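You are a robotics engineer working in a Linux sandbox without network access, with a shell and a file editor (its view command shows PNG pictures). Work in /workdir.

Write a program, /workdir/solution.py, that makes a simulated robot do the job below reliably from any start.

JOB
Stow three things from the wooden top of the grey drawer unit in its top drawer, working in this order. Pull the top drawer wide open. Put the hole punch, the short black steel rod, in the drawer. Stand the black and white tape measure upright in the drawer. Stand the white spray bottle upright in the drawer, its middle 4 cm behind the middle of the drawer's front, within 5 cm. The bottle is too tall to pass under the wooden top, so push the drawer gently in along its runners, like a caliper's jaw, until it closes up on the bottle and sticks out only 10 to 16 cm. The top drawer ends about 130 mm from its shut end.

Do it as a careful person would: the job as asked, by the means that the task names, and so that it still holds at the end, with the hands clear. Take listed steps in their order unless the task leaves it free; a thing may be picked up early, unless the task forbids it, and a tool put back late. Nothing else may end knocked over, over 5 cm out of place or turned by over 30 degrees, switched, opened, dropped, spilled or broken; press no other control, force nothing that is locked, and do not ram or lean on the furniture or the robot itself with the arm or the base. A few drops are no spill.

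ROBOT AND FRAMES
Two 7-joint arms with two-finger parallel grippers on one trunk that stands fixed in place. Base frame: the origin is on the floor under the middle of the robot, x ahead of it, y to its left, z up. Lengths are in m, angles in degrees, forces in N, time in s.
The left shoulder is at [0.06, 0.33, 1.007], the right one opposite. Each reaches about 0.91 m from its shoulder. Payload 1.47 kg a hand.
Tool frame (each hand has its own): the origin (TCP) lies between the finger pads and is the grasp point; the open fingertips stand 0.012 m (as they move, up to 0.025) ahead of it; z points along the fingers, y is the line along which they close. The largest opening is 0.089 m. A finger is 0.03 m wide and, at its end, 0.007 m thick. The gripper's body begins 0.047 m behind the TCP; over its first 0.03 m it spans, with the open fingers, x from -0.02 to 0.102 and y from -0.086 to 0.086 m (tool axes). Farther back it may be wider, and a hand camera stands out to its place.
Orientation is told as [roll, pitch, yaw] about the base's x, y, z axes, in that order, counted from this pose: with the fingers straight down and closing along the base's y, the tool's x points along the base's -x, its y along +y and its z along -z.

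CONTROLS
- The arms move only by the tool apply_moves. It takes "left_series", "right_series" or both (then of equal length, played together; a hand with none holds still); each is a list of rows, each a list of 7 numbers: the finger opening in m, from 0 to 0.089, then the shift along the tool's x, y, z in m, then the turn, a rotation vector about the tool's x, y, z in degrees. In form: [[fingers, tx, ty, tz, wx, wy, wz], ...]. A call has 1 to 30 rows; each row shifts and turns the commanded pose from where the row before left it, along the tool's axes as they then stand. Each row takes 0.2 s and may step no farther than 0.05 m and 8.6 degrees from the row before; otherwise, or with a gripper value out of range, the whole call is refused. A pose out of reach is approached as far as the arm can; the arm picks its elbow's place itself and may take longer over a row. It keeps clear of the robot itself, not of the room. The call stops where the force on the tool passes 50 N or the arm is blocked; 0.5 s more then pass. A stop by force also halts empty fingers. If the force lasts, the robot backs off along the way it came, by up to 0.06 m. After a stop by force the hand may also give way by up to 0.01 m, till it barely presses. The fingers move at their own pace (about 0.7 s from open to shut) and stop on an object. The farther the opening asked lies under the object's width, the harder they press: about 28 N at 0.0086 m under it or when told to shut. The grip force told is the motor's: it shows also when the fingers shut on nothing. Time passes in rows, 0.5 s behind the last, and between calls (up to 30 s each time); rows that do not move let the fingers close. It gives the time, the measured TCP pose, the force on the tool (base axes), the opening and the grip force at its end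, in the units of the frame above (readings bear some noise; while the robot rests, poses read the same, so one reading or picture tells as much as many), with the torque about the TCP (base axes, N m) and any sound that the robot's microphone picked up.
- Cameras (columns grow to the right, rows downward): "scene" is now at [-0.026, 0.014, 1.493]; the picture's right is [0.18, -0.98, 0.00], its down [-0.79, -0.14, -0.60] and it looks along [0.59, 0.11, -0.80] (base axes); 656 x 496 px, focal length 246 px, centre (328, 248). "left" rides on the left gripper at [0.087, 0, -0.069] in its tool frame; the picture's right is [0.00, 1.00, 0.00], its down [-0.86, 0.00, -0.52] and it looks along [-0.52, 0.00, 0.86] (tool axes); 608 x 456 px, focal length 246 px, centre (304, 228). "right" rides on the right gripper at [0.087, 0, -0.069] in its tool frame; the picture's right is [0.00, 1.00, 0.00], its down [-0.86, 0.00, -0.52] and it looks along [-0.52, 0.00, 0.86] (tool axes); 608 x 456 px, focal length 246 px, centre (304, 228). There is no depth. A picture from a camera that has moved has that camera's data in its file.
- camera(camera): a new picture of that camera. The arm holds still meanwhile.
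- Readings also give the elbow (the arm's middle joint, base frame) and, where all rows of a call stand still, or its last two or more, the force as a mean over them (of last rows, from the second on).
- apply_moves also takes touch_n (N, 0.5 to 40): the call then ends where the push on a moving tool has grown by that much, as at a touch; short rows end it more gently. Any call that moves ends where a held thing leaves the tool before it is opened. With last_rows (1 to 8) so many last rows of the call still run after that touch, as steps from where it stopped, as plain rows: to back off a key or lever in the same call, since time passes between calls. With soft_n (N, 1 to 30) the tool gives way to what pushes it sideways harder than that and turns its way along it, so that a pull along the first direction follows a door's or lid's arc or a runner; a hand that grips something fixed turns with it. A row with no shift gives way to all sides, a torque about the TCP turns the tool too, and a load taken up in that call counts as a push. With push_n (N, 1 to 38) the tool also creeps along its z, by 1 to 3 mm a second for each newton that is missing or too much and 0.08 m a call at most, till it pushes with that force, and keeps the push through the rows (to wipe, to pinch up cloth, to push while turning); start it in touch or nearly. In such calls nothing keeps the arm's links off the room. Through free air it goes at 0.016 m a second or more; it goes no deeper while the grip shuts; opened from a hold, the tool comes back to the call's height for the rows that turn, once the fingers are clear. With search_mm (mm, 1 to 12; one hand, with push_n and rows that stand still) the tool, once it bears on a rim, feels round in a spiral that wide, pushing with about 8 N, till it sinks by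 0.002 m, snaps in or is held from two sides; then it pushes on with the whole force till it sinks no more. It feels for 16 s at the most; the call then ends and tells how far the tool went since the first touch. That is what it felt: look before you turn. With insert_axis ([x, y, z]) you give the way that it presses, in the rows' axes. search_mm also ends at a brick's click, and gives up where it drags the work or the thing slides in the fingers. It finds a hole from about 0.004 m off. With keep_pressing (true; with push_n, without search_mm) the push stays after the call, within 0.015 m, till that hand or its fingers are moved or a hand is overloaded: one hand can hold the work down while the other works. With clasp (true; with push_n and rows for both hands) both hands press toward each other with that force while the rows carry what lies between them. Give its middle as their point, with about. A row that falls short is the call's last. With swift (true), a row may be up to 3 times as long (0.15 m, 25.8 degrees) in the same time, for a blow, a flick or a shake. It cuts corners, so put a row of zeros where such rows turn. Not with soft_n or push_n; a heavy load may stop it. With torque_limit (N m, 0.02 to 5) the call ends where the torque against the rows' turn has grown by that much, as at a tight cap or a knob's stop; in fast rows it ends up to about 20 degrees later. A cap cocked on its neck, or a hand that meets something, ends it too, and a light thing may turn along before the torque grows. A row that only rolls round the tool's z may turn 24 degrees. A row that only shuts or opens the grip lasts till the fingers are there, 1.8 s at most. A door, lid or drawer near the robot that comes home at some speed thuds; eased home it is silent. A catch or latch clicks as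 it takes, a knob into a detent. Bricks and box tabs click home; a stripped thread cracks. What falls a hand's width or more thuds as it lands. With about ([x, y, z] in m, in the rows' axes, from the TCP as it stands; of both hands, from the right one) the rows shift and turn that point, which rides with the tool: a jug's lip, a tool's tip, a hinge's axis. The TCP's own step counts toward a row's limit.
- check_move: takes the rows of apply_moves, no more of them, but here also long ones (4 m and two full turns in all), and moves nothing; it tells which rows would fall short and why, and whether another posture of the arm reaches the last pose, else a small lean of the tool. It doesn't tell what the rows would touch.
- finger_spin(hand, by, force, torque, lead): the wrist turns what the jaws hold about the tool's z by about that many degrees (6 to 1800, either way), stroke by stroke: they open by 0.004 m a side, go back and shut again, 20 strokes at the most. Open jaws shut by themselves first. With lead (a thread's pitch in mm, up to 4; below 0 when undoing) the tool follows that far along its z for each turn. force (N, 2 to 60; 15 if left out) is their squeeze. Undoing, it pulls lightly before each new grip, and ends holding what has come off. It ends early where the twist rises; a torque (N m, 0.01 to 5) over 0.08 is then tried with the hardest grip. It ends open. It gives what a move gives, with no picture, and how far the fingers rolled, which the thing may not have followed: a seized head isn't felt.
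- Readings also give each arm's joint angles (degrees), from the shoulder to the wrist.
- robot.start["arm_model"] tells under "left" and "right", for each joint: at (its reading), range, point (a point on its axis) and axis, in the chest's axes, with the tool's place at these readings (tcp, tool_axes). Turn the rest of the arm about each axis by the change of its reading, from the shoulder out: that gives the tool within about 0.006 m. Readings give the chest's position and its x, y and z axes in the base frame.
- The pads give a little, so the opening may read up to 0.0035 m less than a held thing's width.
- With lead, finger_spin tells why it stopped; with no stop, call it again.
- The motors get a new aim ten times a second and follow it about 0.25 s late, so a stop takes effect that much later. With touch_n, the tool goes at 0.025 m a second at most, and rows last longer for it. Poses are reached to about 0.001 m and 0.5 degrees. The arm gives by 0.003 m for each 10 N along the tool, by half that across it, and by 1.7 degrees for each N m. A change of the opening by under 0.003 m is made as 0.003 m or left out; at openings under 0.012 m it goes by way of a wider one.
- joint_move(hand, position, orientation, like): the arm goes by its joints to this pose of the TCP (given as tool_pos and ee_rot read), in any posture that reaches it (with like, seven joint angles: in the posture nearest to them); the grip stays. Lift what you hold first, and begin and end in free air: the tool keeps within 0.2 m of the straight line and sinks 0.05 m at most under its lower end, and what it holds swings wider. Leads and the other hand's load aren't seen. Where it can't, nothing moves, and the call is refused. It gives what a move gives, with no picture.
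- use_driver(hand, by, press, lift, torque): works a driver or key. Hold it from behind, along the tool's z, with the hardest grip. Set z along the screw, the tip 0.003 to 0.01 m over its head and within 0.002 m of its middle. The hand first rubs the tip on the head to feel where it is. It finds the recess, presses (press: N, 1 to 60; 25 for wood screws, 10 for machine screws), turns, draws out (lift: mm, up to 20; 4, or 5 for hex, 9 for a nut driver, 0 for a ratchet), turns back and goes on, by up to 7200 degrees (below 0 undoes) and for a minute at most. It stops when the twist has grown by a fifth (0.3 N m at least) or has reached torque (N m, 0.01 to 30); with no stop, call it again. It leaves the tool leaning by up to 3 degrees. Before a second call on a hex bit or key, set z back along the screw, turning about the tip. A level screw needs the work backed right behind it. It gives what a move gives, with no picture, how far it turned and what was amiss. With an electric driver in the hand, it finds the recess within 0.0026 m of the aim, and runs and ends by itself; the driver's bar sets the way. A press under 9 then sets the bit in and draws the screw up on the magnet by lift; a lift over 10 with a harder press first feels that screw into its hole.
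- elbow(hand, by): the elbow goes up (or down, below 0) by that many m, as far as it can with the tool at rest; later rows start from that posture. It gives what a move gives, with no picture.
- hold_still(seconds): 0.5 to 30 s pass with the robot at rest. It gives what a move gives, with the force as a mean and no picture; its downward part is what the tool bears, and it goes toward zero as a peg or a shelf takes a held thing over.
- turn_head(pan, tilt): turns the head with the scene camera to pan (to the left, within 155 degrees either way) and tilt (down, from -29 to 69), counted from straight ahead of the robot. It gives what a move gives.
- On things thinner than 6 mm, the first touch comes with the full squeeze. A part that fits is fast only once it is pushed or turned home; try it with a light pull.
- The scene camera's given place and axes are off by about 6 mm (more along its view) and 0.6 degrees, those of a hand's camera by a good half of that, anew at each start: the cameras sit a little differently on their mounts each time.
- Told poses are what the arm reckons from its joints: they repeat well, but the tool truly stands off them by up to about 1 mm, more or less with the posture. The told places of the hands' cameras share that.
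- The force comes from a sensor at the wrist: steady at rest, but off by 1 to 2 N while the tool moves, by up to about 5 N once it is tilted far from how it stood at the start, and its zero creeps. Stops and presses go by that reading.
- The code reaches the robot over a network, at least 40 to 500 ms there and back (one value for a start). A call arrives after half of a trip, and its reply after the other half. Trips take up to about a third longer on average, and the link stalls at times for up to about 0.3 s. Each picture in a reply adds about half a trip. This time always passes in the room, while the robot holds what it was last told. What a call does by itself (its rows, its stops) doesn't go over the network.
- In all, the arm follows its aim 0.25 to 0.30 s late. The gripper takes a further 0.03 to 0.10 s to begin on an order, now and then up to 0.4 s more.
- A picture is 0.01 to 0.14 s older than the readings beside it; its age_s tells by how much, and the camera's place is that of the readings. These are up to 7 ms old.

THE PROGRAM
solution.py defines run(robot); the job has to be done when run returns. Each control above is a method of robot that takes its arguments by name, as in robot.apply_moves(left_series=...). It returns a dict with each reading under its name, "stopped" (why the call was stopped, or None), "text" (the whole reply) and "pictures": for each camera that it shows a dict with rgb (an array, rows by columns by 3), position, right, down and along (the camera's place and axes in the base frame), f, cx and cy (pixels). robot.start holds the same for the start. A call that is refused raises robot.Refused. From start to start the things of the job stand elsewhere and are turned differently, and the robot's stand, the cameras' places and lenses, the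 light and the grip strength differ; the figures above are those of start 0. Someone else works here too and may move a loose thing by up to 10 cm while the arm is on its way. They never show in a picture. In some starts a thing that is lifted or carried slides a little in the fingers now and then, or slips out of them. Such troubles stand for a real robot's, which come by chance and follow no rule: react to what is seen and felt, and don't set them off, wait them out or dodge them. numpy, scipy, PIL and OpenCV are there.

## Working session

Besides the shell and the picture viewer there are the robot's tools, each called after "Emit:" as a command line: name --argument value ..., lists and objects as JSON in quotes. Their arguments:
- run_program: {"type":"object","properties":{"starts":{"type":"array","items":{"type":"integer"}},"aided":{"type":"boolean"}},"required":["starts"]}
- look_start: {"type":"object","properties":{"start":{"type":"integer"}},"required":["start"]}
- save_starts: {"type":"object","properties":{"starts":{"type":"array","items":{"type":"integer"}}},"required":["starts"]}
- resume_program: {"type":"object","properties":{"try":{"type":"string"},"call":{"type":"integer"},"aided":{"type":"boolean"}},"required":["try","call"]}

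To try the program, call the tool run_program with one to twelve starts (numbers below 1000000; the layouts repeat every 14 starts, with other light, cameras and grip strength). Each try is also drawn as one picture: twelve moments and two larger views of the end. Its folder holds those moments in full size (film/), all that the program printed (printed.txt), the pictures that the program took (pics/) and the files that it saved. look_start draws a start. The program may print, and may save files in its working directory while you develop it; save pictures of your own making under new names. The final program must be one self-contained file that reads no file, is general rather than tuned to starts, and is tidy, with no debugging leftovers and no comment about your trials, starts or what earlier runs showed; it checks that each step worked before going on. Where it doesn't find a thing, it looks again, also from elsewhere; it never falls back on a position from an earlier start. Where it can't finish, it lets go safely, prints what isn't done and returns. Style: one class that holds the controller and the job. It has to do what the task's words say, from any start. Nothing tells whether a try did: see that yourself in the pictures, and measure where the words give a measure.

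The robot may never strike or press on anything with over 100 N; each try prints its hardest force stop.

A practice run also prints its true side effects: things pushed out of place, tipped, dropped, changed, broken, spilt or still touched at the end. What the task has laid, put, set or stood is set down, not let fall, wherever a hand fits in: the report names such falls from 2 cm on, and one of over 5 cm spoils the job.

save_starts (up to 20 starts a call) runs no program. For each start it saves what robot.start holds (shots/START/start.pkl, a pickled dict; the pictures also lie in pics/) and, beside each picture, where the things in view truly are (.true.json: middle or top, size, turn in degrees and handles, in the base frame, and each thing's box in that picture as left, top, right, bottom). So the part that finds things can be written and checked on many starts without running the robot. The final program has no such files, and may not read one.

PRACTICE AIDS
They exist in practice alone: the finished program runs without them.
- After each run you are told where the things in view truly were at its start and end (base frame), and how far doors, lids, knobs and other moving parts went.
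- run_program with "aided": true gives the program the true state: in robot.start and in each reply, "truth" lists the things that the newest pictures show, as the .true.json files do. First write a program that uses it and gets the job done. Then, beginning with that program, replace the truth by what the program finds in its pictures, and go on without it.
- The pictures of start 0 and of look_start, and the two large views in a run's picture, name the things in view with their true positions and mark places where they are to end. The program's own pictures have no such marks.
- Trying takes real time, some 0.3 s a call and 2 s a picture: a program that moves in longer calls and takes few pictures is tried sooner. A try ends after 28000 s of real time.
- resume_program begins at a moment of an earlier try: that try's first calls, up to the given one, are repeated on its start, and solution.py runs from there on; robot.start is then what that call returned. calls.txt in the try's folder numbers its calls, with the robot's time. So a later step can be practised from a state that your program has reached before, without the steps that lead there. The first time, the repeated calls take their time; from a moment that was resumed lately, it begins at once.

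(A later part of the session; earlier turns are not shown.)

```bash
cd /workdir/dev; sed -n 450,900p stow.py
```

```text
            cover = np.array(THINGS[name]["balls"])
            balls = np.vstack([balls, np.column_stack([carry_points(in_hand, cover[:, :3]), cover[:, 3]])])
        wrist, elbow, twist, strain = self.posture(hand, poses)
        shares = np.linspace(0, 1, 6)
        forearm = wrist[..., None, :] + shares[:, None] * (elbow - wrist)[..., None, :]
        points = np.float32(np.concatenate([carry_points(poses, balls[:, :3]), forearm], axis=-2))
        radii = np.concatenate([balls[:, 3], 0.055 + 0.035 * shares])
        gaps = []
        for pose, half in self.obstacles(hand, ignore):
            beyond = np.abs((points - np.float32(pose[:3, 3])) @ np.float32(pose[:3, :3])) - np.float32(half)
            x, y, z = np.moveaxis(np.maximum(beyond, 0), -1, 0)
            gaps.append((np.sqrt(x * x + y * y + z * z) - radii).min(axis=-1))
        return np.min(gaps[:2], axis=0), np.min(gaps[2:], axis=0), twist, strain

    def pose_cost(self, hand, poses, width, ignore=(), load=None):
        ground, other, _, strain = self.clearance(hand, np.array(poses), width, ignore, load)
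        tightness = np.maximum(0.03 - other, 0) / 0.012 + np.maximum(0.008 - other, 0) / 0.001
        return np.where((ground < -0.003) | (other < 0.001), np.inf, strain + tightness)

    # ---- Pictures ----

    def project(self, view, points):
        """Pixels and depths of points."""
        seen = carry_points(view["lens"] @ self.unit, points)
        return seen[..., :2] / np.maximum(seen[..., 2:], 0.02) + view["offset"], seen[..., 2]

    def outline(self, view, points):
        """The outline of a convex body in sixteenths of a pixel, or None if it is behind the camera."""
        pixels, depths = self.project(view, points)
        ahead = depths > 0.02
        return cv2.convexHull(np.int32(16 * pixels[ahead]))[:, 0] if ahead.sum() > 2 else None

    def stencil(self, view, bodies, grow=0):
        """The pixels that show these convex bodies."""
        mask = np.zeros(view["tones"].shape[1:], np.uint8)
        for points in bodies:
            outline = self.outline(view, points)
            if outline is not None:
                cv2.fillConvexPoly(mask, outline, 1, shift=4)
        return cv2.dilate(mask, square(grow)) > 0

    def arm_pieces(self, hand, whole):
        """The convex pieces of the jaws and, if whole, of the rest of the arm."""
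        tool, half, tip = self.tool(hand), self.width(hand) / 2 - 0.003, self.fingertip(self.width(hand)) + 0.003
        pad = [(half, tip), (half + 0.014, tip), (half + 0.027, tip - 0.04), (half, tip - 0.04)]
        links = [(half, tip - 0.035), (half + 0.034, tip - 0.035), (half + 0.045, -0.055), (0.004, -0.055)]
        pieces = [np.array([(x, side * y, z) for x in (-0.02, 0.02) for y, z in piece])
                  for piece in (pad, links) for side in (-1, 1)]
        pieces.append(lattice((-0.03, 0.036), (-0.1, 0.1), (-0.08, -0.047)))
        if not whole:
            return [carry_points(tool, piece) for piece in pieces]
        pieces += [rings((-0.06, 0.045, 0.062), (-0.29, 0.05, 0.05)),
                   lattice((0.03, 0.115), (-0.026, 0.026), (-0.11, -0.055))]
        joints = [tool[:3, 3] - HAND_LENGTH * tool[:3, 2], self.posture(hand, tool)[0],
                  self.from_base(self.state[f"{hand}_elbow"]), self.shoulder(hand)]
        ball = 0.075 * direction(lattice(*[(-1, 0, 1)] * 3))
        return ([carry_points(tool, piece) for piece in pieces]
                + [np.vstack([one + ball, other + ball]) for one, other in zip(joints, joints[1:])])

    def make_view(self, camera, picture):
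        """A picture as the tones of its pixels (red, blue, brightness), its projection and what the arms hide."""
        axes = np.array([picture[key] for key in ("right", "down", "along")])
        optics = np.array([[picture["f"], 0, picture["cx"] - 0.5], [0, picture["f"], picture["cy"] - 0.5], [0, 0, 1]])
        lens = np.vstack([optics @ np.column_stack([axes, -axes @ picture["position"]]), (0, 0, 0, 1)])
        red, green, blue = np.moveaxis(np.log(cv2.GaussianBlur(np.float32(picture["rgb"]), (0, 0), 0.6) + 8), -1, 0)
        view = {"camera": camera, "lens": lens, "offset": np.zeros(2), "f": picture["f"],
                "eye": self.from_base(picture["position"]),
                "tones": np.array([red - green, blue - green, np.maximum(red, green)])}
        view["hidden"] = self.stencil(view, [piece for hand in HANDS if hand == camera or not self.parked(hand)
                                             for piece in self.arm_pieces(hand, hand != camera)])
        return view

    def photo(self, camera):
        return self.make_view(camera, self.call("camera", camera=camera)["pictures"][camera])

    def backdrops(self, view):
        """The pixels that show the top, and those that show the drawer's inside."""
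        top, (x, y, _) = self.stencil(view, [TOP_POINTS]), view["eye"]
        levels = [WALL_TOP, FLOOR_LEVEL] if x > self.inner_face() and abs(y) < INNER_HALF_WIDTH else [WALL_TOP]
        inside = lattice(np.linspace(self.inner_face(), 0.1, 16), np.linspace(-1, 1, 16) * INNER_HALF_WIDTH, levels)
        return top, self.stencil(view, [inside]) & ~top

    def sort_colours(self, view):
        """Share each pixel among wood, white, black and orange, going by the wood's own tone, and find streaks."""
        (red, blue, light), (top, drawer) = view["tones"], self.backdrops(view)
        wooden = top & ~view["hidden"] & (red - blue > 0.36) & (red > 0.05) & (red < 0.42)
        floor = drawer & ~view["hidden"]
        if wooden.sum() > 500:
            self.wood_tones[view["camera"]] = np.median(red[wooden]), np.median(blue[wooden])
        wood_red, wood_blue = self.wood_tones[view["camera"]]
        dark = np.where(drawer, np.median(light[floor]) - 0.05 if floor.any() else 0,
                        np.median(light[wooden] if wooden.sum() > 500 else light)) - light
        grey = ramp(wood_red - red + blue - wood_blue, 0.15, 0.35)
        black = np.maximum(grey * ramp(dark, 0.3, 0.7), ramp(dark, 0.6, 1.0))
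        orange = ramp(red - wood_red, 0.12, 0.3) * (1 - black)
        white = grey * (1 - black - orange)
        sizes = [0.011 * view["f"] / max(view["eye"][2] - level, 0.06) for level in (FLOOR_LEVEL, 0)]
        filled = [cv2.morphologyEx(light, cv2.MORPH_CLOSE, square(size)) for size in sizes]
        streak = ramp(np.where(drawer, *filled) - light, 0.15, 0.5) * np.minimum(0.5 + black + 2 * white, 1)
        shown, lighter = np.float32(~view["hidden"]), 0
        for size, pixels in zip(sizes, (drawer, top)):
            total, count = (cv2.GaussianBlur(part * shown * pixels, (0, 0), size / 2) for part in (light, 1))
            lighter += pixels * (light - total / (count + 1e-6))
        view["colours"] = np.float32([1 - white - black - orange, white, black, orange, streak, lighter]) * shown

    def prepare(self, view):
        """Work out what each pixel counts for each paint.

        Views from afar are shifted to fit the top; the shifts are found while no arm hides it."""
        camera = view["camera"]
        self.sort_colours(view)
        if all(map(self.parked, HANDS)):
            moves = [lambda offset, size, axis=axis: offset + 2 * size * axis for axis in np.eye(2)]
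            _, self.offsets[camera] = climb(lambda offset: self.top_fit({**view, "offset": offset}),
                                            np.zeros(2), moves, 2)
        if camera not in HANDS or self.parked(camera):
            view["offset"] = self.offsets[camera]
        top, view["drawer"] = self.backdrops(view)
        view["gains"] = np.zeros((len(PAINTS), *top.shape), np.float32)
        for backdrop, pixels in (("room", ~top & ~view["drawer"]), ("top", top), ("drawer", view["drawer"])):
            for paint, weights in EVIDENCE[backdrop].items():
                view["gains"][paint] += np.tensordot(np.float32(weights), view["colours"], 1) * pixels
        return view

    def look(self, camera):
        return self.prepare(self.photo(camera))

    # ---- Finding the unit ----

    def top_pixels(self, view):
        return self.stencil(view, [TOP_POINTS]) & ~view["hidden"]

    def top_fit(self, view):
        """How much more of the top's outline is filled with wood than with anything else."""
        return (view["colours"][0][self.top_pixels(view)] - 0.5).sum()

    def fit_unit(self, views, seeds):
        """Move the unit's frame from the seed with the warmest colour to where the views show the top.

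        Tells whether the top's outline is then wood for the most part."""
        def warmth(unit):
            self.unit = unit
            tones = np.hstack([view["tones"][:2, self.top_pixels(view)] for view in views])
            return np.minimum(tones[0] - tones[1], 0.7).sum() / (tones.shape[1] + 3000)

        def score(unit):
            self.unit = unit
            return sum(self.top_fit(view) for view in views)

        moves = [lambda unit, size, axis=axis: shift(*0.02 * size * np.array(axis)) @ unit
                 for axis in ((1, 0, 0), (0, 1, 0), (0, 0, 1), (1, 0, -1), (2, 0, -1))]
        moves.append(lambda unit, size: unit @ turn("z", 3 * size))
        self.unit = max(seeds, key=warmth)
        for rounds in (1, 4):
            for view in views:
                self.sort_colours(view)
            best, self.unit = climb(score, self.unit, moves, rounds)
        area = sum(self.top_pixels(view).sum() for view in views)
        return best > 0.15 * area > 0 and abs(self.unit[2, 3] - TOP_HEIGHT) < 0.15

    def find_unit(self):
        """Find the top roughly, turning the head if need be, and then finely from the parked hands."""
        seeds = [shift(x, y, TOP_HEIGHT) for x, y in lattice(np.arange(0.35, 0.9, 0.1), np.arange(-0.4, 0.45, 0.1))]
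        pans = [0, 35, -35]
        while not self.fit_unit([self.photo(camera) for camera in CAMERAS], seeds):
            if not pans:
                raise RuntimeError("the drawer unit is nowhere to be seen")
            self.call("turn_head", pan=pans.pop(0), tilt=50)
        self.park()
        if not self.fit_unit([self.photo(camera) for camera in CAMERAS], [self.unit]):
            raise RuntimeError("the drawer unit's top is not where it was first seen")
        if abs(self.unit[1, 0]) < np.sin(np.radians(2)):
            self.unit = shift(*self.unit[:3, 3])

    # ---- Finding the things ----

    @staticmethod
    def level_under(pose):
        """Height of the face under a thing: the top's or the drawer floor's."""
        return 0.0 if pose[2, 3] > FLOOR_LEVEL / 2 and pose[0, 3] > -0.03 else FLOOR_LEVEL

    def in_drawer(self, pose):
        return self.level_under(pose) == FLOOR_LEVEL

    @staticmethod
    def mark(name, pose):
        """Where a thing's most telling part is."""
        return carry_points(pose, np.array([THINGS[name]["mark"][1]]))[0]

    def gains(self, view, name, pose):
        """Draw a thing at a pose; returns what each pixel in the drawing's box counts for it, in cm2."""
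        margin, parts = ([(paint, carry_points(pose, points)) for paint, points in THINGS[name][key]]
                         for key in ("margin", "parts"))
        parts.sort(key=lambda part: -norm(part[1].mean(axis=0) - view["eye"]))
        drawn = [(paint, self.outline(view, points)) for paint, points in margin + parts]
        drawn = [(paint, outline) for paint, outline in drawn if outline is not None]
        if not drawn:
            return np.zeros(1)
        corners = np.vstack([outline for _, outline in drawn]) // 16
        (left, top), (right, bottom) = np.maximum([corners.min(axis=0), corners.max(axis=0) + 2], 0)
        gains = view["gains"][:, top:bottom, left:right]
        if not gains.size:
            return np.zeros(1)
        paints = np.zeros(gains.shape[1:], np.uint8)
        for paint, outline in drawn:
            cv2.fillConvexPoly(paints, np.int32(outline - (16 * left, 16 * top)), paint, shift=4)
        if name != BOTTLE and self.in_drawer(pose):
            paints *= view["drawer"][top:bottom, left:right]
        distance = norm((pose[:3, 3] if name == BOTTLE else self.mark(name, pose)) - view["eye"])
        return np.take_along_axis(gains, paints[None], 0) * (100 * distance / view["f"]) ** 2

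    def support(self, views, name, pose):
        """How well the views bear a pose out. One that speaks against it counts half: the thing may be covered."""
        x, y, _ = carry_points(pose, THINGS[name]["parts"][0][1]).T
        if self.in_drawer(pose):
            fits = (x.min() > self.inner_face() - 0.008 and np.abs(y).max() < INNER_HALF_WIDTH + 0.004
                    and x.mean() < (0 if name == TAPE else 0.03))
        else:
            fits = x.mean() < WORK_DEPTH and abs(y.mean()) < TOP_HALF_WIDTH
        if not fits:
            return -np.inf
        sums = np.array([self.gains(view, name, pose).sum() for view in views])
        return np.maximum(sums, 0.5 * sums).sum()

    def agreement(self, views, name, pose):
        """The share by which the pixels that speak for a pose outweigh those against it."""
        gains = np.concatenate([self.gains(view, name, pose).ravel() for view in views])
        return gains.sum() / (np.abs(gains).sum() + 1)

    def hints(self, views, name, rest, level):
        """Votes and rough poses, resting thus on a face, at which the views agree on a thing's most telling paint."""
        (paint, _, radius), mark, cell = THINGS[name]["mark"], self.mark(name, rest), 0.004
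        xs, side = ((self.inner_face() - cell, 0.07), INNER_HALF_WIDTH) if level else ((0, WORK_DEPTH), TOP_HALF_WIDTH)
        grid = np.stack(np.meshgrid(np.arange(*xs, cell), np.arange(-side, side, cell), [level]), -1)[:, :, 0]
        votes = np.zeros(grid.shape[:2], np.float32)
        for view in views:
            pixels, depths = self.project(view, grid + (0, 0, mark[2]))
            gains = view["gains"][paint].clip(0, 1) * (view["drawer"] if level and name != BOTTLE else 1)
            plan = (depths > 0.05) * cv2.remap(gains, np.float32(pixels), None, cv2.INTER_LINEAR)
            votes += cv2.morphologyEx(plan, cv2.MORPH_CLOSE, square(radius / cell))
        votes = np.subtract(*(cv2.GaussianBlur(votes ** 2, (0, 0), size * radius / cell) for size in (1, 2)))
        peaks = (votes == cv2.dilate(votes, square(4))) & (votes > 0.03)
        return [(vote, shift(*spot - mark * (1, 1, 0)) @ rest) for vote, spot in zip(votes[peaks], grid[peaks])]

    def guesses(self, views, name):
        """The best of some poses round the best hints, both for a thing that stands and for one that has fallen."""
        found, rests, score = [], THINGS[name]["rests"], functools.partial(self.support, views, name)
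        for group, count in ((rests[:1], 3), (rests[1:], 8)):
            hints = [hint for rest in group for level in (0.0, FLOOR_LEVEL)
                     for hint in self.hints(views, name, rest, level)]
            for _, pose in sorted(hints, key=first)[-count:]:
                found += sorted((shift(x, y) @ self.spun(name, pose, yaw) for yaw in YAWS[::2]
                                 for x, y in 0.013 * lattice((-1, 0, 1), (-1, 0, 1))), key=score)[-2:]
        return sorted(found, key=score)[-6:]

    def spun(self, name, pose, degrees):
        centre = shift(*self.mark(name, pose))
        return centre @ turn("z", degrees) @ inv(centre) @ pose

    def leant(self, pose, degrees):
        """A fallen bottle's pose with more lean and its head over the same spot; one that stands stays so."""
        lean = lean_of(pose)
        if abs(lean) < 5:
            return pose
        leaning = pose @ inv(tipped(lean)) @ tipped(np.copysign(np.clip(abs(lean) + degrees, 12, 90), lean))
        return shift(*(self.mark(BOTTLE, pose) - self.mark(BOTTLE, leaning))[:2]) @ leaning

    def nudges(self, name):
        """Small moves of a thing on the face that it rests on."""
        moves = [lambda pose, size: self.spun(name, pose, 12 * size)]
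        moves += [lambda pose, size, axis=axis: shift(*0.008 * size * axis) @ pose for axis in np.eye(3)[:2]]
        if name == BOTTLE:
            moves.append(lambda pose, size: self.leant(pose, 6 * size))
        return moves

    def search(self, views, name):
        """The score and the pose that the views bear out best anywhere on the top or in the drawer."""
        score, moves = functools.partial(self.support, views, name), self.nudges(name)
        rough = sorted((climb(score, pose, moves, 1) for pose in self.guesses(views, name)), key=first)
        seeds = [pose for _, pose in rough[-2:]]
        seeds += [self.spun(name, pose, yaw) for pose in seeds[-1:] for yaw in (-25, 25, -90, 90, 180)]
        return max((climb(score, pose, moves, 3) for pose in seeds), key=first, default=(0, None))

    def refine(self, views, name, expected, moves, slack=0.03):
        """The score and the pose that the views bear out best near the expected one."""
        def score(pose):
            distance, angle = norm(self.mark(name, pose) - self.mark(name, expected)), apart(pose, expected)[1]
            support = self.support(views, name, pose)
            return support * np.exp(-(distance / slack) ** 2 - (angle / 30) ** 2) if support > 0 else support

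        starts = [move(expected, size) for move in moves for size in (-1.5, -0.75, 0, 0.75, 1.5)]
        return max((climb(score, pose, moves, 3) for pose in sorted(starts, key=score)[-2:]), key=first)

    def without_others(self, view, name):
        """The view with the pixels of the other things left out."""
        bodies = [carry_points(pose, points) for other, pose in self.places.items() if other != name
                  for _, points in THINGS[other]["parts"]]
        return {**view, "gains": view["gains"] * ~self.stencil(view, bodies, 2)}

    def locate(self, views, name):
        """Note where the views show a thing. A small one that was set down stays there unless seen elsewhere."""
        views = [self.without_others(view, name) for view in views]
        least, known = THINGS[name]["least score"][0], self.places.pop(name, None)
        fits = [self.search(views, name)]
        if known is not None:
            score, pose = self.refine(views, name, known, self.nudges(name))
            distance, angle = apart(pose, known)
            if name in self.set_down and name != BOTTLE and score < least:
                score, pose = least, known
            elif name in self.set_down and distance < 0.012 and angle < 15:
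                pose = known
            fits.append((1.25 * score, pose))
        score, pose = max(fits, key=first)
        if name in self.studied and score > least and norm(self.mark(name, pose) - self.mark(name, known)) < 0.02:
            pose = known
        else:
            self.studied.discard(name)
        if score > least:
            self.places[name] = pose

    def viewpoints(self):
        """Hands and tool poses from which a face of the tape measure is seen from close by, the best first."""
        middle, options = self.mark(TAPE, self.places[TAPE]), []
        tools = np.array([aim(middle, *angles) @ shift(z=-0.12) for angles in lattice(YAWS, (0, 15, 30), (0, 180))])
        sight = direction(carry_points(tools, np.array([CAMERA_PLACE]))[:, 0] - middle)
        cost = 8 * np.maximum(0.75 - np.abs(sight @ self.places[TAPE][:3, 1]), 0)
        if self.in_drawer(self.places[TAPE]):
            wall, top = (middle + sight * (level - FLOOR_LEVEL) / sight[:, 2:] for level in (WALL_TOP, 0))
            covered = [top[:, 0], self.inner_face() - wall[:, 0], np.abs(wall[:, 1]) - INNER_HALF_WIDTH]
            cost += 100 * np.maximum(np.max(covered, axis=0) + 0.03, 0)
        for hand in HANDS:
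            options += [(total, hand, tool) for total, tool in zip(cost + self.pose_cost(hand, tools, OPEN), tools)]
        return [(hand, tool) for total, hand, tool in sorted(options, key=first)[:8] if np.isfinite(total)]

    def which_way_up(self, far, close):
        """The pose that fits best for the tape measure, resting in any way where it is, and its close score."""
        def fit(pose):
            far_score, pose = climb(functools.partial(self.support, far, TAPE), pose, moves, 3)
            close_score, pose = climb(functools.partial(self.support, close, TAPE), pose, moves[1:], 3)
            return far_score + 2 * close_score, pose, close_score

        known, moves = self.places[TAPE], self.nudges(TAPE)
        spot = shift(*self.mark(TAPE, known)[:2], self.level_under(known))
        seeds = [spot @ turn("z", yaw) @ rest for rest in (np.eye(4), ON_A_FACE[0], *ON_THE_RIM) for yaw in YAWS[::2]]
        return max(map(fit, [known, *seeds]), key=first)[1:]

    def study_tape(self, views):
        """Tell which way up the tape measure is, with a close look at the two corners that mark its base."""
        far = [self.without_others(view, TAPE) for view in views]
        hand = next((hand for hand, tool in self.viewpoints() if self.travel(hand, tool)), None)
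        self.places[TAPE], score = self.which_way_up(far, self.close_views(hand, TAPE) if hand else far)
        if score > THINGS[TAPE]["least score"][1]:
            self.studied.add(TAPE)
        else:
            del self.places[TAPE]
        self.park()

    def survey(self):
        """Look for the things from afar and, for those that don't show, from over the drawer and the top."""
        def still_wanted():
            for name in wanted:
                self.locate(views, name)
            return [name for name in wanted if name not in self.places]

        self.park()
        views = [self.look(camera) for camera in CAMERAS]
        shut_in = [name for name in (PUNCH, TAPE) if self.stowed(name) and self.places[name][0, 3] > -0.03]
        wanted = [name for name in reversed(THINGS) if name not in shut_in]
        wanted = still_wanted()
        for (hand, side), (x, tilt) in itertools.product(HANDS.items(), ((-0.2, 0), (-0.03, 15))):
            if wanted:
                self.park(but=hand)
                if self.travel(hand, aim((x, 0.1 * side, 0.32), -20 * side, tilt)):
                    views.append(self.look(hand))
                    wanted = still_wanted()
        self.park()
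        if TAPE in self.places.keys() - self.studied and (self.in_drawer(self.places[TAPE]) or not self.upright(TAPE)):
            self.study_tape(views)

    def close_views(self, hand, name):
        """What the hand's camera shows of a thing; the bottle is too big for that camera alone."""
        cameras = [hand] + [camera for camera in CAMERAS if camera != hand and name == BOTTLE]
        return [self.without_others(self.look(camera), name) for camera in cameras]

    def inspect(self, hand, name):
        """Correct a thing's place from close by, or raise if it has gone from there."""
        views, known = self.close_views(hand, name), self.places[name]
        score, pose = self.refine(views, name, known, self.nudges(name))
        if (score < THINGS[name]["least score"][1]
                or self.agreement(views, name, pose) < THINGS[name]["least agreement"][int(self.in_drawer(known))]
                or norm(self.mark(name, pose) - self.mark(name, known)) > 0.017):
            raise RuntimeError(f"the {name} is not where it was seen before")
        self.places[name] = pose

    def hanging(self, hand):
        """The pose in which the bottle is seen to hang in the jaws."""
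        tool = self.tool(hand)
        moves = [lambda pose, size, axis=axis: shift(*0.012 * size * axis) @ pose for axis in tool[:3, (0, 2)].T]
        moves.append(lambda pose, size: tool @ turn("y", 4 * size) @ inv(tool) @ pose)
        return self.refine(self.close_views(hand, BOTTLE), BOTTLE, tool @ self.held[1], moves, 0.08)[1]

    # ---- Planning ----

    @staticmethod
    def lines(begin, end, shares):
        """Points along some lines from begin to end, each by way of two more points."""
        one, two = (2 * begin + end) / 3, (begin + 2 * end) / 3
        vias = [(one + (0, y, z), two + (0, y, z)) for y in (0, -0.06, 0.06, -0.12, 0.12) for z in (0, 0.06, 0.14)]
        corners = [np.array([x, point[1] + y, max(point[2], 0.03) + z]) for point in (begin, end)
                   for x in (-0.08, -0.2) for y in (0, -0.12, 0.12) for z in (0, 0.1)]
        corners += [point + (0, 0, z) for point in (begin, end) for z in (0.06, 0.14)]
        vias += [(via, (via + end) / 2) if norm(via - begin) < norm(via - end) else ((begin + via) / 2, via)
                 for via in corners]
        weights = np.maximum(1 - np.abs(3 * shares[:, None] - np.arange(4)), 0)
        return weights @ np.array([(begin, *pair, end) for pair in vias])

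    def path_costs(self, hand, paths, width, ignore, load):
        """Costs of paths for their length, strain and tight spots. A load is to stay low and over the furniture."""
        ground, other, twist, strain = self.clearance(hand, paths, width, ignore, load)
        gap, strain = np.minimum(ground + 0.01, other), np.minimum(strain, 6)
        cost = (4 * norm(np.diff(paths[..., :3, 3], axis=-2), axis=-1).sum(axis=-1)
                + strain.mean(axis=-1) + strain.max(axis=-1) / 2
                + 150 * np.maximum(0.05 - (other if load else gap), 0).mean(axis=-1)
                + 4 * (np.abs(np.diff(twist, axis=-1)) > 180).sum(axis=-1))
        if load:
            x, y = np.moveaxis((paths @ load[1])[..., :2, 3], -1, 0)
            outside = np.abs(y) - np.where(x > 0, TOP_HALF_WIDTH, INNER_HALF_WIDTH) + 0.05
            cost += 30 * (ground + np.maximum(outside + 0.05, 0)).mean(axis=-1)
            cost[outside.max(axis=-1) > np.maximum(outside[..., 0], 0) + 0.015] = np.inf
        cost[gap.min(axis=-1) < np.minimum(gap[..., [0, -1]].min(axis=-1) - 0.002, 0.012)] = np.inf
        return cost

    def routes(self, hand, start, goal, width, ignore=(), load=None):
        """The best clear path between two poses for each way round and each timing of the turn, the best first."""
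        relative = Rotation.from_matrix(goal[:3, :3] @ start[:3, :3].T)
        spin = 2 * np.arctan2(*relative.as_quat(canonical=True)[2:])
        lean = (Rotation.from_rotvec([0, 0, -spin]) * relative).as_rotvec()
        shares, found = np.linspace(0, 1, 37), []
        lines = self.lines(start[:3, 3], goal[:3, 3], shares)
        timings = [timing[:, None] for timing in (shares, ramp(shares, 0, 2 / 3), ramp(shares, 1 / 3, 1))]
        for whole, timing in itertools.product((spin, spin - np.copysign(2 * np.pi, spin)), timings):
            turning = Rotation.from_rotvec(timing * [0, 0, whole]) * Rotation.from_rotvec(timing * lean)
            paths = np.tile(np.eye(4), (*lines.shape[:2], 1, 1))
            paths[..., :3, :3], paths[..., :3, 3] = turning.as_matrix() @ start[:3, :3], lines
            costs = self.path_costs(hand, paths, width, ignore, load) + abs(whole) / 3
            found.append((costs.min(), list(paths[costs.argmin(), 4::4])))
        return [path for cost, path in sorted(found, key=first) if np.isfinite(cost)]

    def grasp_pose(self, name, grip):
        """The grip on the thing where it is, raised so that the fingertips clear what it rests on."""
        pose = self.places[name] @ grip["pose"]
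```

```bash
cd /workdir/dev; sed -n 900,1320p stow.py
```

```text
        pose = self.places[name] @ grip["pose"]
        lowest = pose[2, 3] + self.fingertip(grip["width"]) * pose[2, 2] - 0.015 * abs(pose[2, 0])
        return shift(z=max(0.0, self.level_under(self.places[name]) + 0.0015 - lowest)) @ pose

    def load(self, name, grip):
        """A thing and its pose in the tool's frame, once the jaws have shut on it with this grip."""
        return name, inv(self.grasp_pose(name, grip)) @ self.places[name] @ turn("z", grip["skew"])

    def distrust(self, hand, name, pose):
        """Cost of a grasp for being like those that have missed the thing."""
        return sum(2 * max(1 - apart(pose, missed)[1] / 40, 0) for missed in self.misses[hand, name])

    def spots_in_drawer(self, name):
        """Poses at which a thing is stowed, and their costs. The middle lane is the bottle's."""
        if name == BOTTLE:
            spots = [shift(self.inner_face() + BOTTLE_SETBACK) @ turn("z", yaw) for yaw in (90, -90)]
        else:
            spots = [shift(x, y) @ turn("z", yaw) for x in (-0.09, -0.14, -0.19) for y in (-0.13, 0.13) for yaw in YAWS]
        return [(shift(z=FLOOR_LEVEL) @ pose, 0) for pose in spots]

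    def way_stations(self, name):
        """Poses in the drawer's middle from which a thing is easy to take anew with another grip, and their costs.

        The tape measure lies there with its round side toward a side wall, so that a hand can come in aslant."""
        spots, cost = [], 6 if self.upright(name) else 1
        if name == BOTTLE:
            spots = [shift(x) @ turn("z", yaw) for x in (-0.1, -0.15) for yaw in YAWS]
        elif name == TAPE:
            spots = [shift(x) @ turn("z", yaw) @ rest for x in (-0.11, -0.16) for yaw in (0, 180) for rest in ON_A_FACE]
        spots = [shift(z=FLOOR_LEVEL) @ pose for pose in spots]
        gaps = [apart(pose, self.places[name]) for pose in spots]
        return [(pose, cost) for pose, (distance, angle) in zip(spots, gaps) if distance > 0.08 or angle > 40]

    def spots_aside(self, name, wanted):
        """Poses at which a thing leaves the way to the wanted one free, and their costs."""
        if self.in_drawer(self.places[name]):
            spots = self.spots_in_drawer(name) + self.way_stations(name)
        else:
            spots = [(shift(x, y) @ turn("z", yaw), 0)
                     for x in (0.07, 0.14) for y in np.linspace(-0.22, 0.22, 7) for yaw in YAWS[::2]]
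        side = self.mark(wanted, self.places[wanted])[1]
        return [(pose, cost + 40 * max(0.26 - abs(pose[1, 3] - side), 0)) for pose, cost in spots]

    def placings(self, hand, start, load, width, spots):
        """Ways to set a held thing down, the best first, each as a cost and four tool poses.

        The poses lead from past the top's edge down into the drawer, low along it and to rest."""
        name, in_hand = load
        drop = self.level_under(start @ in_hand) - self.level_under(spots[0][0])
        ways = [(spot, spot, cost) for spot, cost in spots]
        if name == BOTTLE and drop:
            ways = [(shift(x - spot[0, 3]) @ spot, spot, extra) for spot, cost in spots if not cost
                    for x, extra in ((-0.07, 0), (-0.14, 2))] + [way for way in ways if way[2]]
        entry, rest, cost = map(np.array, zip(*ways))
        entry, rest = entry @ inv(in_hand), rest @ inv(in_hand)
        stages = [shift(z=LIFT + drop) @ entry, shift(z=LIFT) @ entry, shift(z=LIFT) @ rest, rest]
        gap, (distance, angle) = min(OPEN, width + 0.018), apart(start, rest)
        cost = (cost + 5 * distance + angle / 150 + self.pose_cost(hand, stages, gap, (name,), load).max(axis=0)
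                + self.pose_cost(hand, [rest @ shift(z=z) for z in (-0.03, -0.06)], gap, (name,)).max(axis=0) / 3)
        return [(cost[k], [stage[k] for stage in stages]) for k in np.argsort(cost)[:6] if np.isfinite(cost[k])]

    def carry_way(self, hand, start, load, width, spots, lead=()):
        """A path for a held thing that the arm can follow after lead, and the poses that end it; or None."""
        for _, stages in self.placings(hand, start, load, width, spots):
            for path in self.routes(hand, start, stages[0], width, (load[0], "back"), load)[:2]:
                if self.reachable(hand, [*lead, *path, *stages[1:], stages[-1] @ shift(z=-0.06)]):
                    return path, stages
        return None

    def plan_pick(self, name, spots):
        """A hand, a grip and the path to a pose short of it, such that the thing can go to one of the spots."""
        options, ignore = [], (name, "back") if self.places[name][0, 3] > WORK_DEPTH - 0.07 else (name,)
        for hand, grip in itertools.product(HANDS, THINGS[name]["grips"]):
            pose, load = self.grasp_pose(name, grip), self.load(name, grip)
            if abs(pose[2, 1]) > 0.2 or pose[2, 2] > 0.05:
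                continue
            stages = [*(pose @ shift(z=z) for z in np.linspace(-0.1, 0, 6)), shift(z=LIFT) @ pose]
            cost = (grip["cost"] + self.distrust(hand, name, pose) + 10 * max(-0.2 - pose[0, 2], 0)
                    + self.pose_cost(hand, stages, grip["gap"], ignore).max())
            if np.isfinite(cost):
                for placing, _ in self.placings(hand, pose, load, grip["width"], spots)[:1]:
                    options.append((cost + placing, hand, grip, stages, load))
        for _, hand, grip, (hover, *_, pose, lifted), load in sorted(options, key=first)[:16]:
            for path in self.routes(hand, self.tool(hand), hover, grip["gap"])[:3]:
                lead = path + [pose, lifted]
                if self.reachable(hand, lead):
                    if self.carry_way(hand, lifted, load, grip["width"], spots, lead):
                        return hand, grip, path
                    break
        return None

    def way_up(self, yaw, back):
        """Poses of the fallen bottle as it rises round its base's edge and, late, turns and leaves the floor."""
        lean = lean_of(self.places[BOTTLE])
        foot = self.places[BOTTLE] @ inv(tipped(lean))
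        return np.array([shift(x=-back * share ** 2, z=LIFT * share ** 4) @ foot @ turn("z", yaw * share ** 2)
                         @ tipped(lean * (1 - share)) for share in np.linspace(0, 1, 10)])

    def plan_raising(self):
        """A hand, a grip on the fallen bottle's neck, the path to a pose short of it, and its turn and shift."""
        options, side = [], np.copysign(90, -lean_of(self.places[BOTTLE]))
        endings = list(itertools.product(range(-120, 121, 30), (0, 0.05)))
        for hand, tilt, roll, (yaw, back) in itertools.product(HANDS, (90, 75, 60), (0, 180), endings):
            grip = make_grip(aim((0.002, 0, 0.185), side, tilt, roll) @ shift(z=-0.008), 0.033, 0.048, (90 - tilt) / 30)
            way, load = self.way_up(yaw, back) @ grip["pose"], (BOTTLE, inv(grip["pose"]))
            stages = [*(way[0] @ shift(z=z) for z in (-0.1, -0.066, -0.033)), *way, way[-1] @ shift(z=-0.06)]
            cost = (grip["cost"] + abs(yaw) / 45 + 10 * back + self.distrust(hand, BOTTLE, way[0])
                    + self.pose_cost(hand, stages, grip["gap"], (BOTTLE, PUNCH, "back")).max()
                    + self.pose_cost(hand, [way[-1], shift(z=-LIFT) @ way[-1]], grip["gap"], (BOTTLE,), load).max())
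            if np.isfinite(cost):
                options.append((cost, hand, grip, stages, (yaw, back)))
        for _, hand, grip, stages, ending in sorted(options, key=first)[:20]:
            for path in self.routes(hand, self.tool(hand), stages[0], grip["gap"])[:2]:
                if self.reachable(hand, path + stages[1:]):
                    return hand, grip, path, ending
        return None

    # ---- The drawer ----

    def widest(self):
        """The opening at which the drawer's front is just short of the robot's stand."""
        return min(0.44, self.unit[0, 3] + FRONT_FACE - STAND_EDGE - 0.012)

    def note_opening(self, opening):
        for name, pose in self.places.items():
            if self.in_drawer(pose):
                self.places[name] = shift(x=self.opening - opening) @ pose
        self.opening = opening

    def pull_handle(self, hand):
        """Feel for the drawer's front, pinch the cup pull from above and below and draw it out by a hand's width."""
        def at(x):
            return aim((FRONT_FACE - self.opening + x, 0, HANDLE_LEVEL), 0, 90, -90 * HANDS[hand])

        gap = self.jaws[hand] = 0.07
        if not self.travel(hand, at(-0.1)):
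            raise RuntimeError("the handle is out of reach")
        self.move(hand, [at(-0.06)])
        if not self.feel(hand, at(0.005 + self.opening)):
            raise RuntimeError("the drawer's front is not where it was seen")
        error = self.tool(hand)[0, 3] + self.fingertip(gap) - at(0)[0, 3]
        if self.unit_touched:
            self.note_opening(self.opening - error)
        elif abs(error) < 0.02:
            self.unit = self.unit @ shift(x=error)
        else:
            raise RuntimeError("the fingers met something short of the drawer's front")
        self.move(hand, [at(-self.fingertip(0.035) - 0.002)])
        if not 0.025 < self.set_jaws(hand, 0, soft_n=2) < 0.045:
            raise RuntimeError("the jaws missed the handle")
        self.unit, self.unit_touched = self.unit @ shift(z=self.tool(hand)[2, 3] - HANDLE_LEVEL), True
        for distance, stride in ((0.03, 0.004), (0.09 - self.opening, 0.012)):
            start = self.tool(hand)
            self.glide(hand, [shift(x=-distance) @ start], stride)
            self.note_opening(self.opening + start[0, 3] - self.tool(hand)[0, 3])
            if self.width(hand) < 0.025:
                raise RuntimeError("the handle slipped from the jaws")
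        self.ajar = self.opening > 0.09
        self.set_jaws(hand, gap)
        self.move(hand, [shift(x=-0.035, z=0.004) @ self.tool(hand)])

    def take_front(self, end):
        """Pinch the upper edge of the drawer's front at a spot from which it can be slid to end; returns the hand."""
        def at(y, roll, lift=0.0):
            return aim((self.inner_face() - FRONT_THICKNESS / 2, y, FRONT_TOP - 0.008 + lift), 90, 0, roll)

        gap, begin, options = 0.066, self.opening, []
        for hand, y, roll in itertools.product(HANDS, (-0.18, -0.14, -0.08, 0.08, 0.14, 0.18), (0, 180)):
            stages, cost = [at(y, roll, 0.08)], 2 * self.parked(hand)
            for opening in (end, begin):
                self.note_opening(opening)
                stages.insert(1, at(y, roll))
                cost += self.pose_cost(hand, [at(y, roll, 0.08), at(y, roll)], gap, ("front",)).max()
            if np.isfinite(cost):
                options.append((cost, hand, stages))
        for _, hand, stages in sorted(options, key=first)[:8]:
            self.park(but=hand)
            for path in self.routes(hand, self.tool(hand), stages[0], gap)[:3]:
                if self.reachable(hand, path + stages[1:]):
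                    self.jaws[hand] = gap
                    self.move(hand, path)
                    self.move(hand, [shift(z=0.045) @ stages[1]])
                    if self.feel(hand, stages[1], 4):
                        raise RuntimeError("the fingers landed on the drawer's front")
                    self.set_jaws(hand, 0.026)
                    self.follow_front(hand)
                    return hand
        raise RuntimeError("the drawer's front is out of reach")

    def follow_front(self, hand):
        """Take the drawer's opening from the hand that holds its front."""
        if abs(self.width(hand) - 0.03) > 0.003:
            raise RuntimeError("the jaws don't hold the drawer's front")
        self.note_opening(FRONT_FACE + FRONT_THICKNESS / 2 - self.tool(hand)[0, 3])

    def slide_drawer(self, end, stride, newtons):
        """Slide the drawer to this opening; the last stretch is slow and ends at a touch."""
        hand = self.take_front(end)
        near = end + np.clip(self.opening - end, -0.03, 0.03)
        self.glide(hand, [shift(x=self.opening - near) @ self.tool(hand)], stride)
        self.follow_front(hand)
        self.glide(hand, [shift(x=self.opening - end) @ self.tool(hand)], 0.003, touch_n=newtons)
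        self.follow_front(hand)
        self.set_jaws(hand, 0.055)
        self.move(hand, [shift(z=0.08) @ self.tool(hand)])

    def open_drawer(self):
        if not self.ajar:
            self.pull_handle("left" if self.unit[1, 3] > 0.03 else "right")
        if self.ajar:
            self.slide_drawer(self.widest(), 0.012, 12)

    def closed_up(self):
        """The opening at which the top's edge meets the bottle's shoulder."""
        return self.opening + carry_points(self.places[BOTTLE], rings((0.115, 0.045, 0.024)))[:, 0].max()

    def close_drawer(self):
        self.slide_drawer(self.closed_up(), 0.006, 9)

    # ---- Handling the things ----

    def take_hold(self, hand, name, grip, path):
        """Follow path, come in along the fingers, looking on the way, and shut the jaws on a thing."""
        self.misses[hand, name].append(self.grasp_pose(name, grip))
        self.jaws[hand] = grip["gap"]
        self.move(hand, path)
        for back in (0.1, 0.05):
            self.inspect(hand, name)
            pose = self.grasp_pose(name, grip)
            self.move(hand, [pose @ shift(z=-back), pose @ shift(z=-0.05)])
        if name == PUNCH:
            self.feel(hand, shift(z=-0.008) @ pose)
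            if abs(self.tool(hand)[2, 3] - pose[2, 3]) > 0.007:
                raise RuntimeError("the fingers met something beside the punch")
            self.move(hand, [shift(z=0.0015) @ self.tool(hand)])
        elif self.feel(hand, pose):
            raise RuntimeError(f"the fingers met the {name}")
        self.inspect(hand, name)
        self.tare = self.weight(hand)
        self.set_down.discard(name)
        self.studied.discard(name)
        if abs(self.set_jaws(hand, 0) - grip["width"]) > 0.008:
            raise RuntimeError(f"the jaws missed the {name}")
        self.held = self.load(name, grip)
        self.misses[hand, name].pop()

    def dragging(self, hand):
        """Tells whether the bottle's weight is off the hand that holds it."""
        return self.held[0] == BOTTLE and self.weight(hand) - self.tare < 4

    def lower(self, hand, level):
        """Bring the held thing straight down till it meets the face at this level.

        A bottle that has sunk in the jaws and trails is first lifted, so that it hangs straight."""
        if self.dragging(hand):
            self.move(hand, [shift(z=0.02) @ self.tool(hand)], stride=0.008)
        name, in_hand = self.held
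        cover = np.array(THINGS[name]["balls"])
        height = (carry_points(self.tool(hand) @ in_hand, cover[:, :3])[:, 2] - cover[:, 3]).min() - level
        rest = shift(z=-height) @ self.tool(hand)
        if height > 0.06 and not self.dragging(hand):
            self.move(hand, [shift(z=0.055) @ rest], stride=0.02)
        met = self.feel(hand, shift(z=-0.015) @ rest, 2.5)
        early = self.tool(hand)[2, 3] - rest[2, 3]
        if self.width(hand) < 0.005:
            raise RuntimeError(f"the {name} slipped from the jaws")
        if not met or early > 0.05:
            raise RuntimeError(f"the {name} did not come to stand where it should")
        self.held = name, inv(self.tool(hand)) @ shift(z=-early) @ self.tool(hand) @ in_hand

    def release(self, hand):
        """Open the jaws a little and back away from whatever is between them."""
        if self.held:
            name, in_hand = self.held
            pose = self.tool(hand) @ in_hand
            rest = max(THINGS[name]["rests"], key=lambda rest: rest[2, :3] @ pose[2, :3])
            self.places[name], self.held = shift(z=self.level_under(pose) + rest[2, 3] - pose[2, 3]) @ pose, None
        self.set_jaws(hand, min(OPEN, self.width(hand) + 0.018))
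        back = self.tool(hand) @ shift(z=-0.06)
        self.glide(hand, [back, shift(z=0.04) @ back], 0.015)

    def transfer(self, name, spots):
        """Take a thing to one of the spots; False if no hand gets at it."""
        plan = self.plan_pick(name, spots)
        if not plan:
            return False
        (hand, grip, path), level = plan, self.level_under(spots[0][0])
        self.take_hold(hand, name, grip, path)
        del self.places[name]
        self.move(hand, [shift(z=LIFT) @ self.tool(hand)], stride=0.008)
        if name == BOTTLE and (self.tool(hand) @ self.held[1] - self.hanging(hand))[2, 3] > 0.015:
            raise RuntimeError(f"the {name} slid in the jaws")
        way = self.carry_way(hand, self.tool(hand), self.held, self.width(hand), spots)
        if not way:
            raise RuntimeError(f"there is no clear way for the {name}")
        path, (_, low, over, _) = way
        self.move(hand, path, stride=0.025, swing=6)
        self.lower(hand, level)
        if apart(low, over)[0] > 0.01:
            raised = shift(z=0.02) @ self.tool(hand)
            self.move(hand, [raised, shift(*(over - low)[:3, 3]) @ raised], stride=0.015)
            self.lower(hand, level)
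        self.release(hand)
        self.set_down.add(name)
        return True

    def raise_bottle(self):
        """Take the fallen bottle by its neck and stand it up near where its base is; False if no hand gets at it."""
        plan = self.plan_raising()
        if not plan:
            return False
        (hand, grip, path, ending), level = plan, self.level_under(self.places[BOTTLE])
        self.take_hold(hand, BOTTLE, grip, path)
        way = self.way_up(*ending) @ grip["pose"]
        del self.places[BOTTLE]
        self.move(hand, list(shift(*(self.tool(hand) - way[0])[:3, 3]) @ way[1:]), stride=0.01, swing=3)
        pose = self.hanging(hand)
        self.held = BOTTLE, inv(self.tool(hand)) @ pose
        swing = np.degrees(np.cross(pose[:3, 2], (0, 0, 1)) @ self.tool(hand)[:3, 1])
        self.move(hand, [self.tool(hand) @ turn("y", swing)], swing=2)
        self.lower(hand, level)
        self.release(hand)
        return True

    def make_way(self, name, plan):
        """Move aside a thing without which there would be a plan for the named one; False if there is none."""
        for other in [other for other in self.places if other != name]:
            pose = self.places.pop(other)
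            in_the_way = plan() is not None
            self.places[other] = pose
            if in_the_way and self.transfer(other, self.spots_aside(other, name)):
                return True
        return False

    def stow(self, name):
        """Bring a thing to its place in the drawer, or a step nearer to that."""
        if name not in self.places:
            raise RuntimeError(f"the {name} is nowhere to be seen")
        spots, stations = self.spots_in_drawer(name), self.way_stations(name)
        if name == BOTTLE and not self.upright(name):
            moved = self.raise_bottle() or self.make_way(name, self.plan_raising)
        elif self.in_place(name):
            moved = self.transfer(name, spots)
            self.set_down.add(name)
        else:
            moved = (name in self.set_down and self.transfer(name, spots) or self.transfer(name, spots + stations)
                     or self.make_way(name, lambda: self.plan_pick(name, spots + stations)))
        if not moved and not self.stowed(name):
            raise RuntimeError(f"no hand gets at the {name}")

    # ---- The job ----

    def upright(self, name):
        return self.places[name][2, 2] > 0.985

    def in_place(self, name):
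        """Tells whether a thing is where the job wants it. While there are tries left, the bottle has less leeway."""
        if name not in self.places or not self.in_drawer(self.places[name]):
            return False
        if name != BOTTLE:
            return name == PUNCH or self.upright(name)
        off = norm(self.places[name][:2, 3] - (self.inner_face() + BOTTLE_SETBACK, 0))
        leeway = 0.035 if self.tries[f"stow the {name}"] < TRIES else 0.047
        return self.upright(name) and off < leeway and self.closed_up() < 0.11 + leeway

    def stowed(self, name):
        return name in self.set_down and self.in_place(name)

    def steps_left(self):
        """What is still to do, in order, as words and action."""
        steps = {f"stow the {name}": functools.partial(self.stow, name) for name in THINGS if not self.stowed(name)}
        narrow = not self.ajar or self.opening < self.widest() - 0.03
        if narrow and any(self.tries[words] < TRIES for words in steps):
            steps = {"pull the drawer wide open": self.open_drawer, **steps}
        if not self.stowed(BOTTLE) or self.opening > self.closed_up() + 0.008:
            steps["push the drawer up to the bottle"] = self.close_drawer
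        return steps

    def next_step(self):
        """The first step that has tries left and what it needs, or None."""
        for words, action in self.steps_left().items():
            if self.tries[words] < TRIES and (action != self.close_drawer or self.stowed(BOTTLE)):
                self.tries[words] += 1
                return action
            if action == self.open_drawer:
                break
        return None

    def let_go(self):
        """Set down what is held, and free the hands."""
        for hand in HANDS:
            if not self.parked(hand):
                if self.held and self.width(hand) > 0.005:
                    self.attempt(lambda: self.lower(hand, self.level_under(self.tool(hand) @ self.held[1])))
                self.attempt(lambda: self.release(hand))

    @staticmethod
    def attempt(action, times=1):
        """Tells whether an action went through in so many attempts."""
        for _ in range(times):
            try:
                action()
                return True
            except RuntimeError as trouble:
                print(f"Trouble: {trouble}.")
        return False

    def work(self):
        if self.attempt(self.find_unit, 2):
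            while self.attempt(self.survey, 3) and (step := self.next_step()):
                if not self.attempt(step):
                    self.let_go()
        left = self.steps_left()
        print(f"Not done: {'; '.join(left)}." if left else "The job is done.")


def run(robot):
    Stower(robot).work()
```

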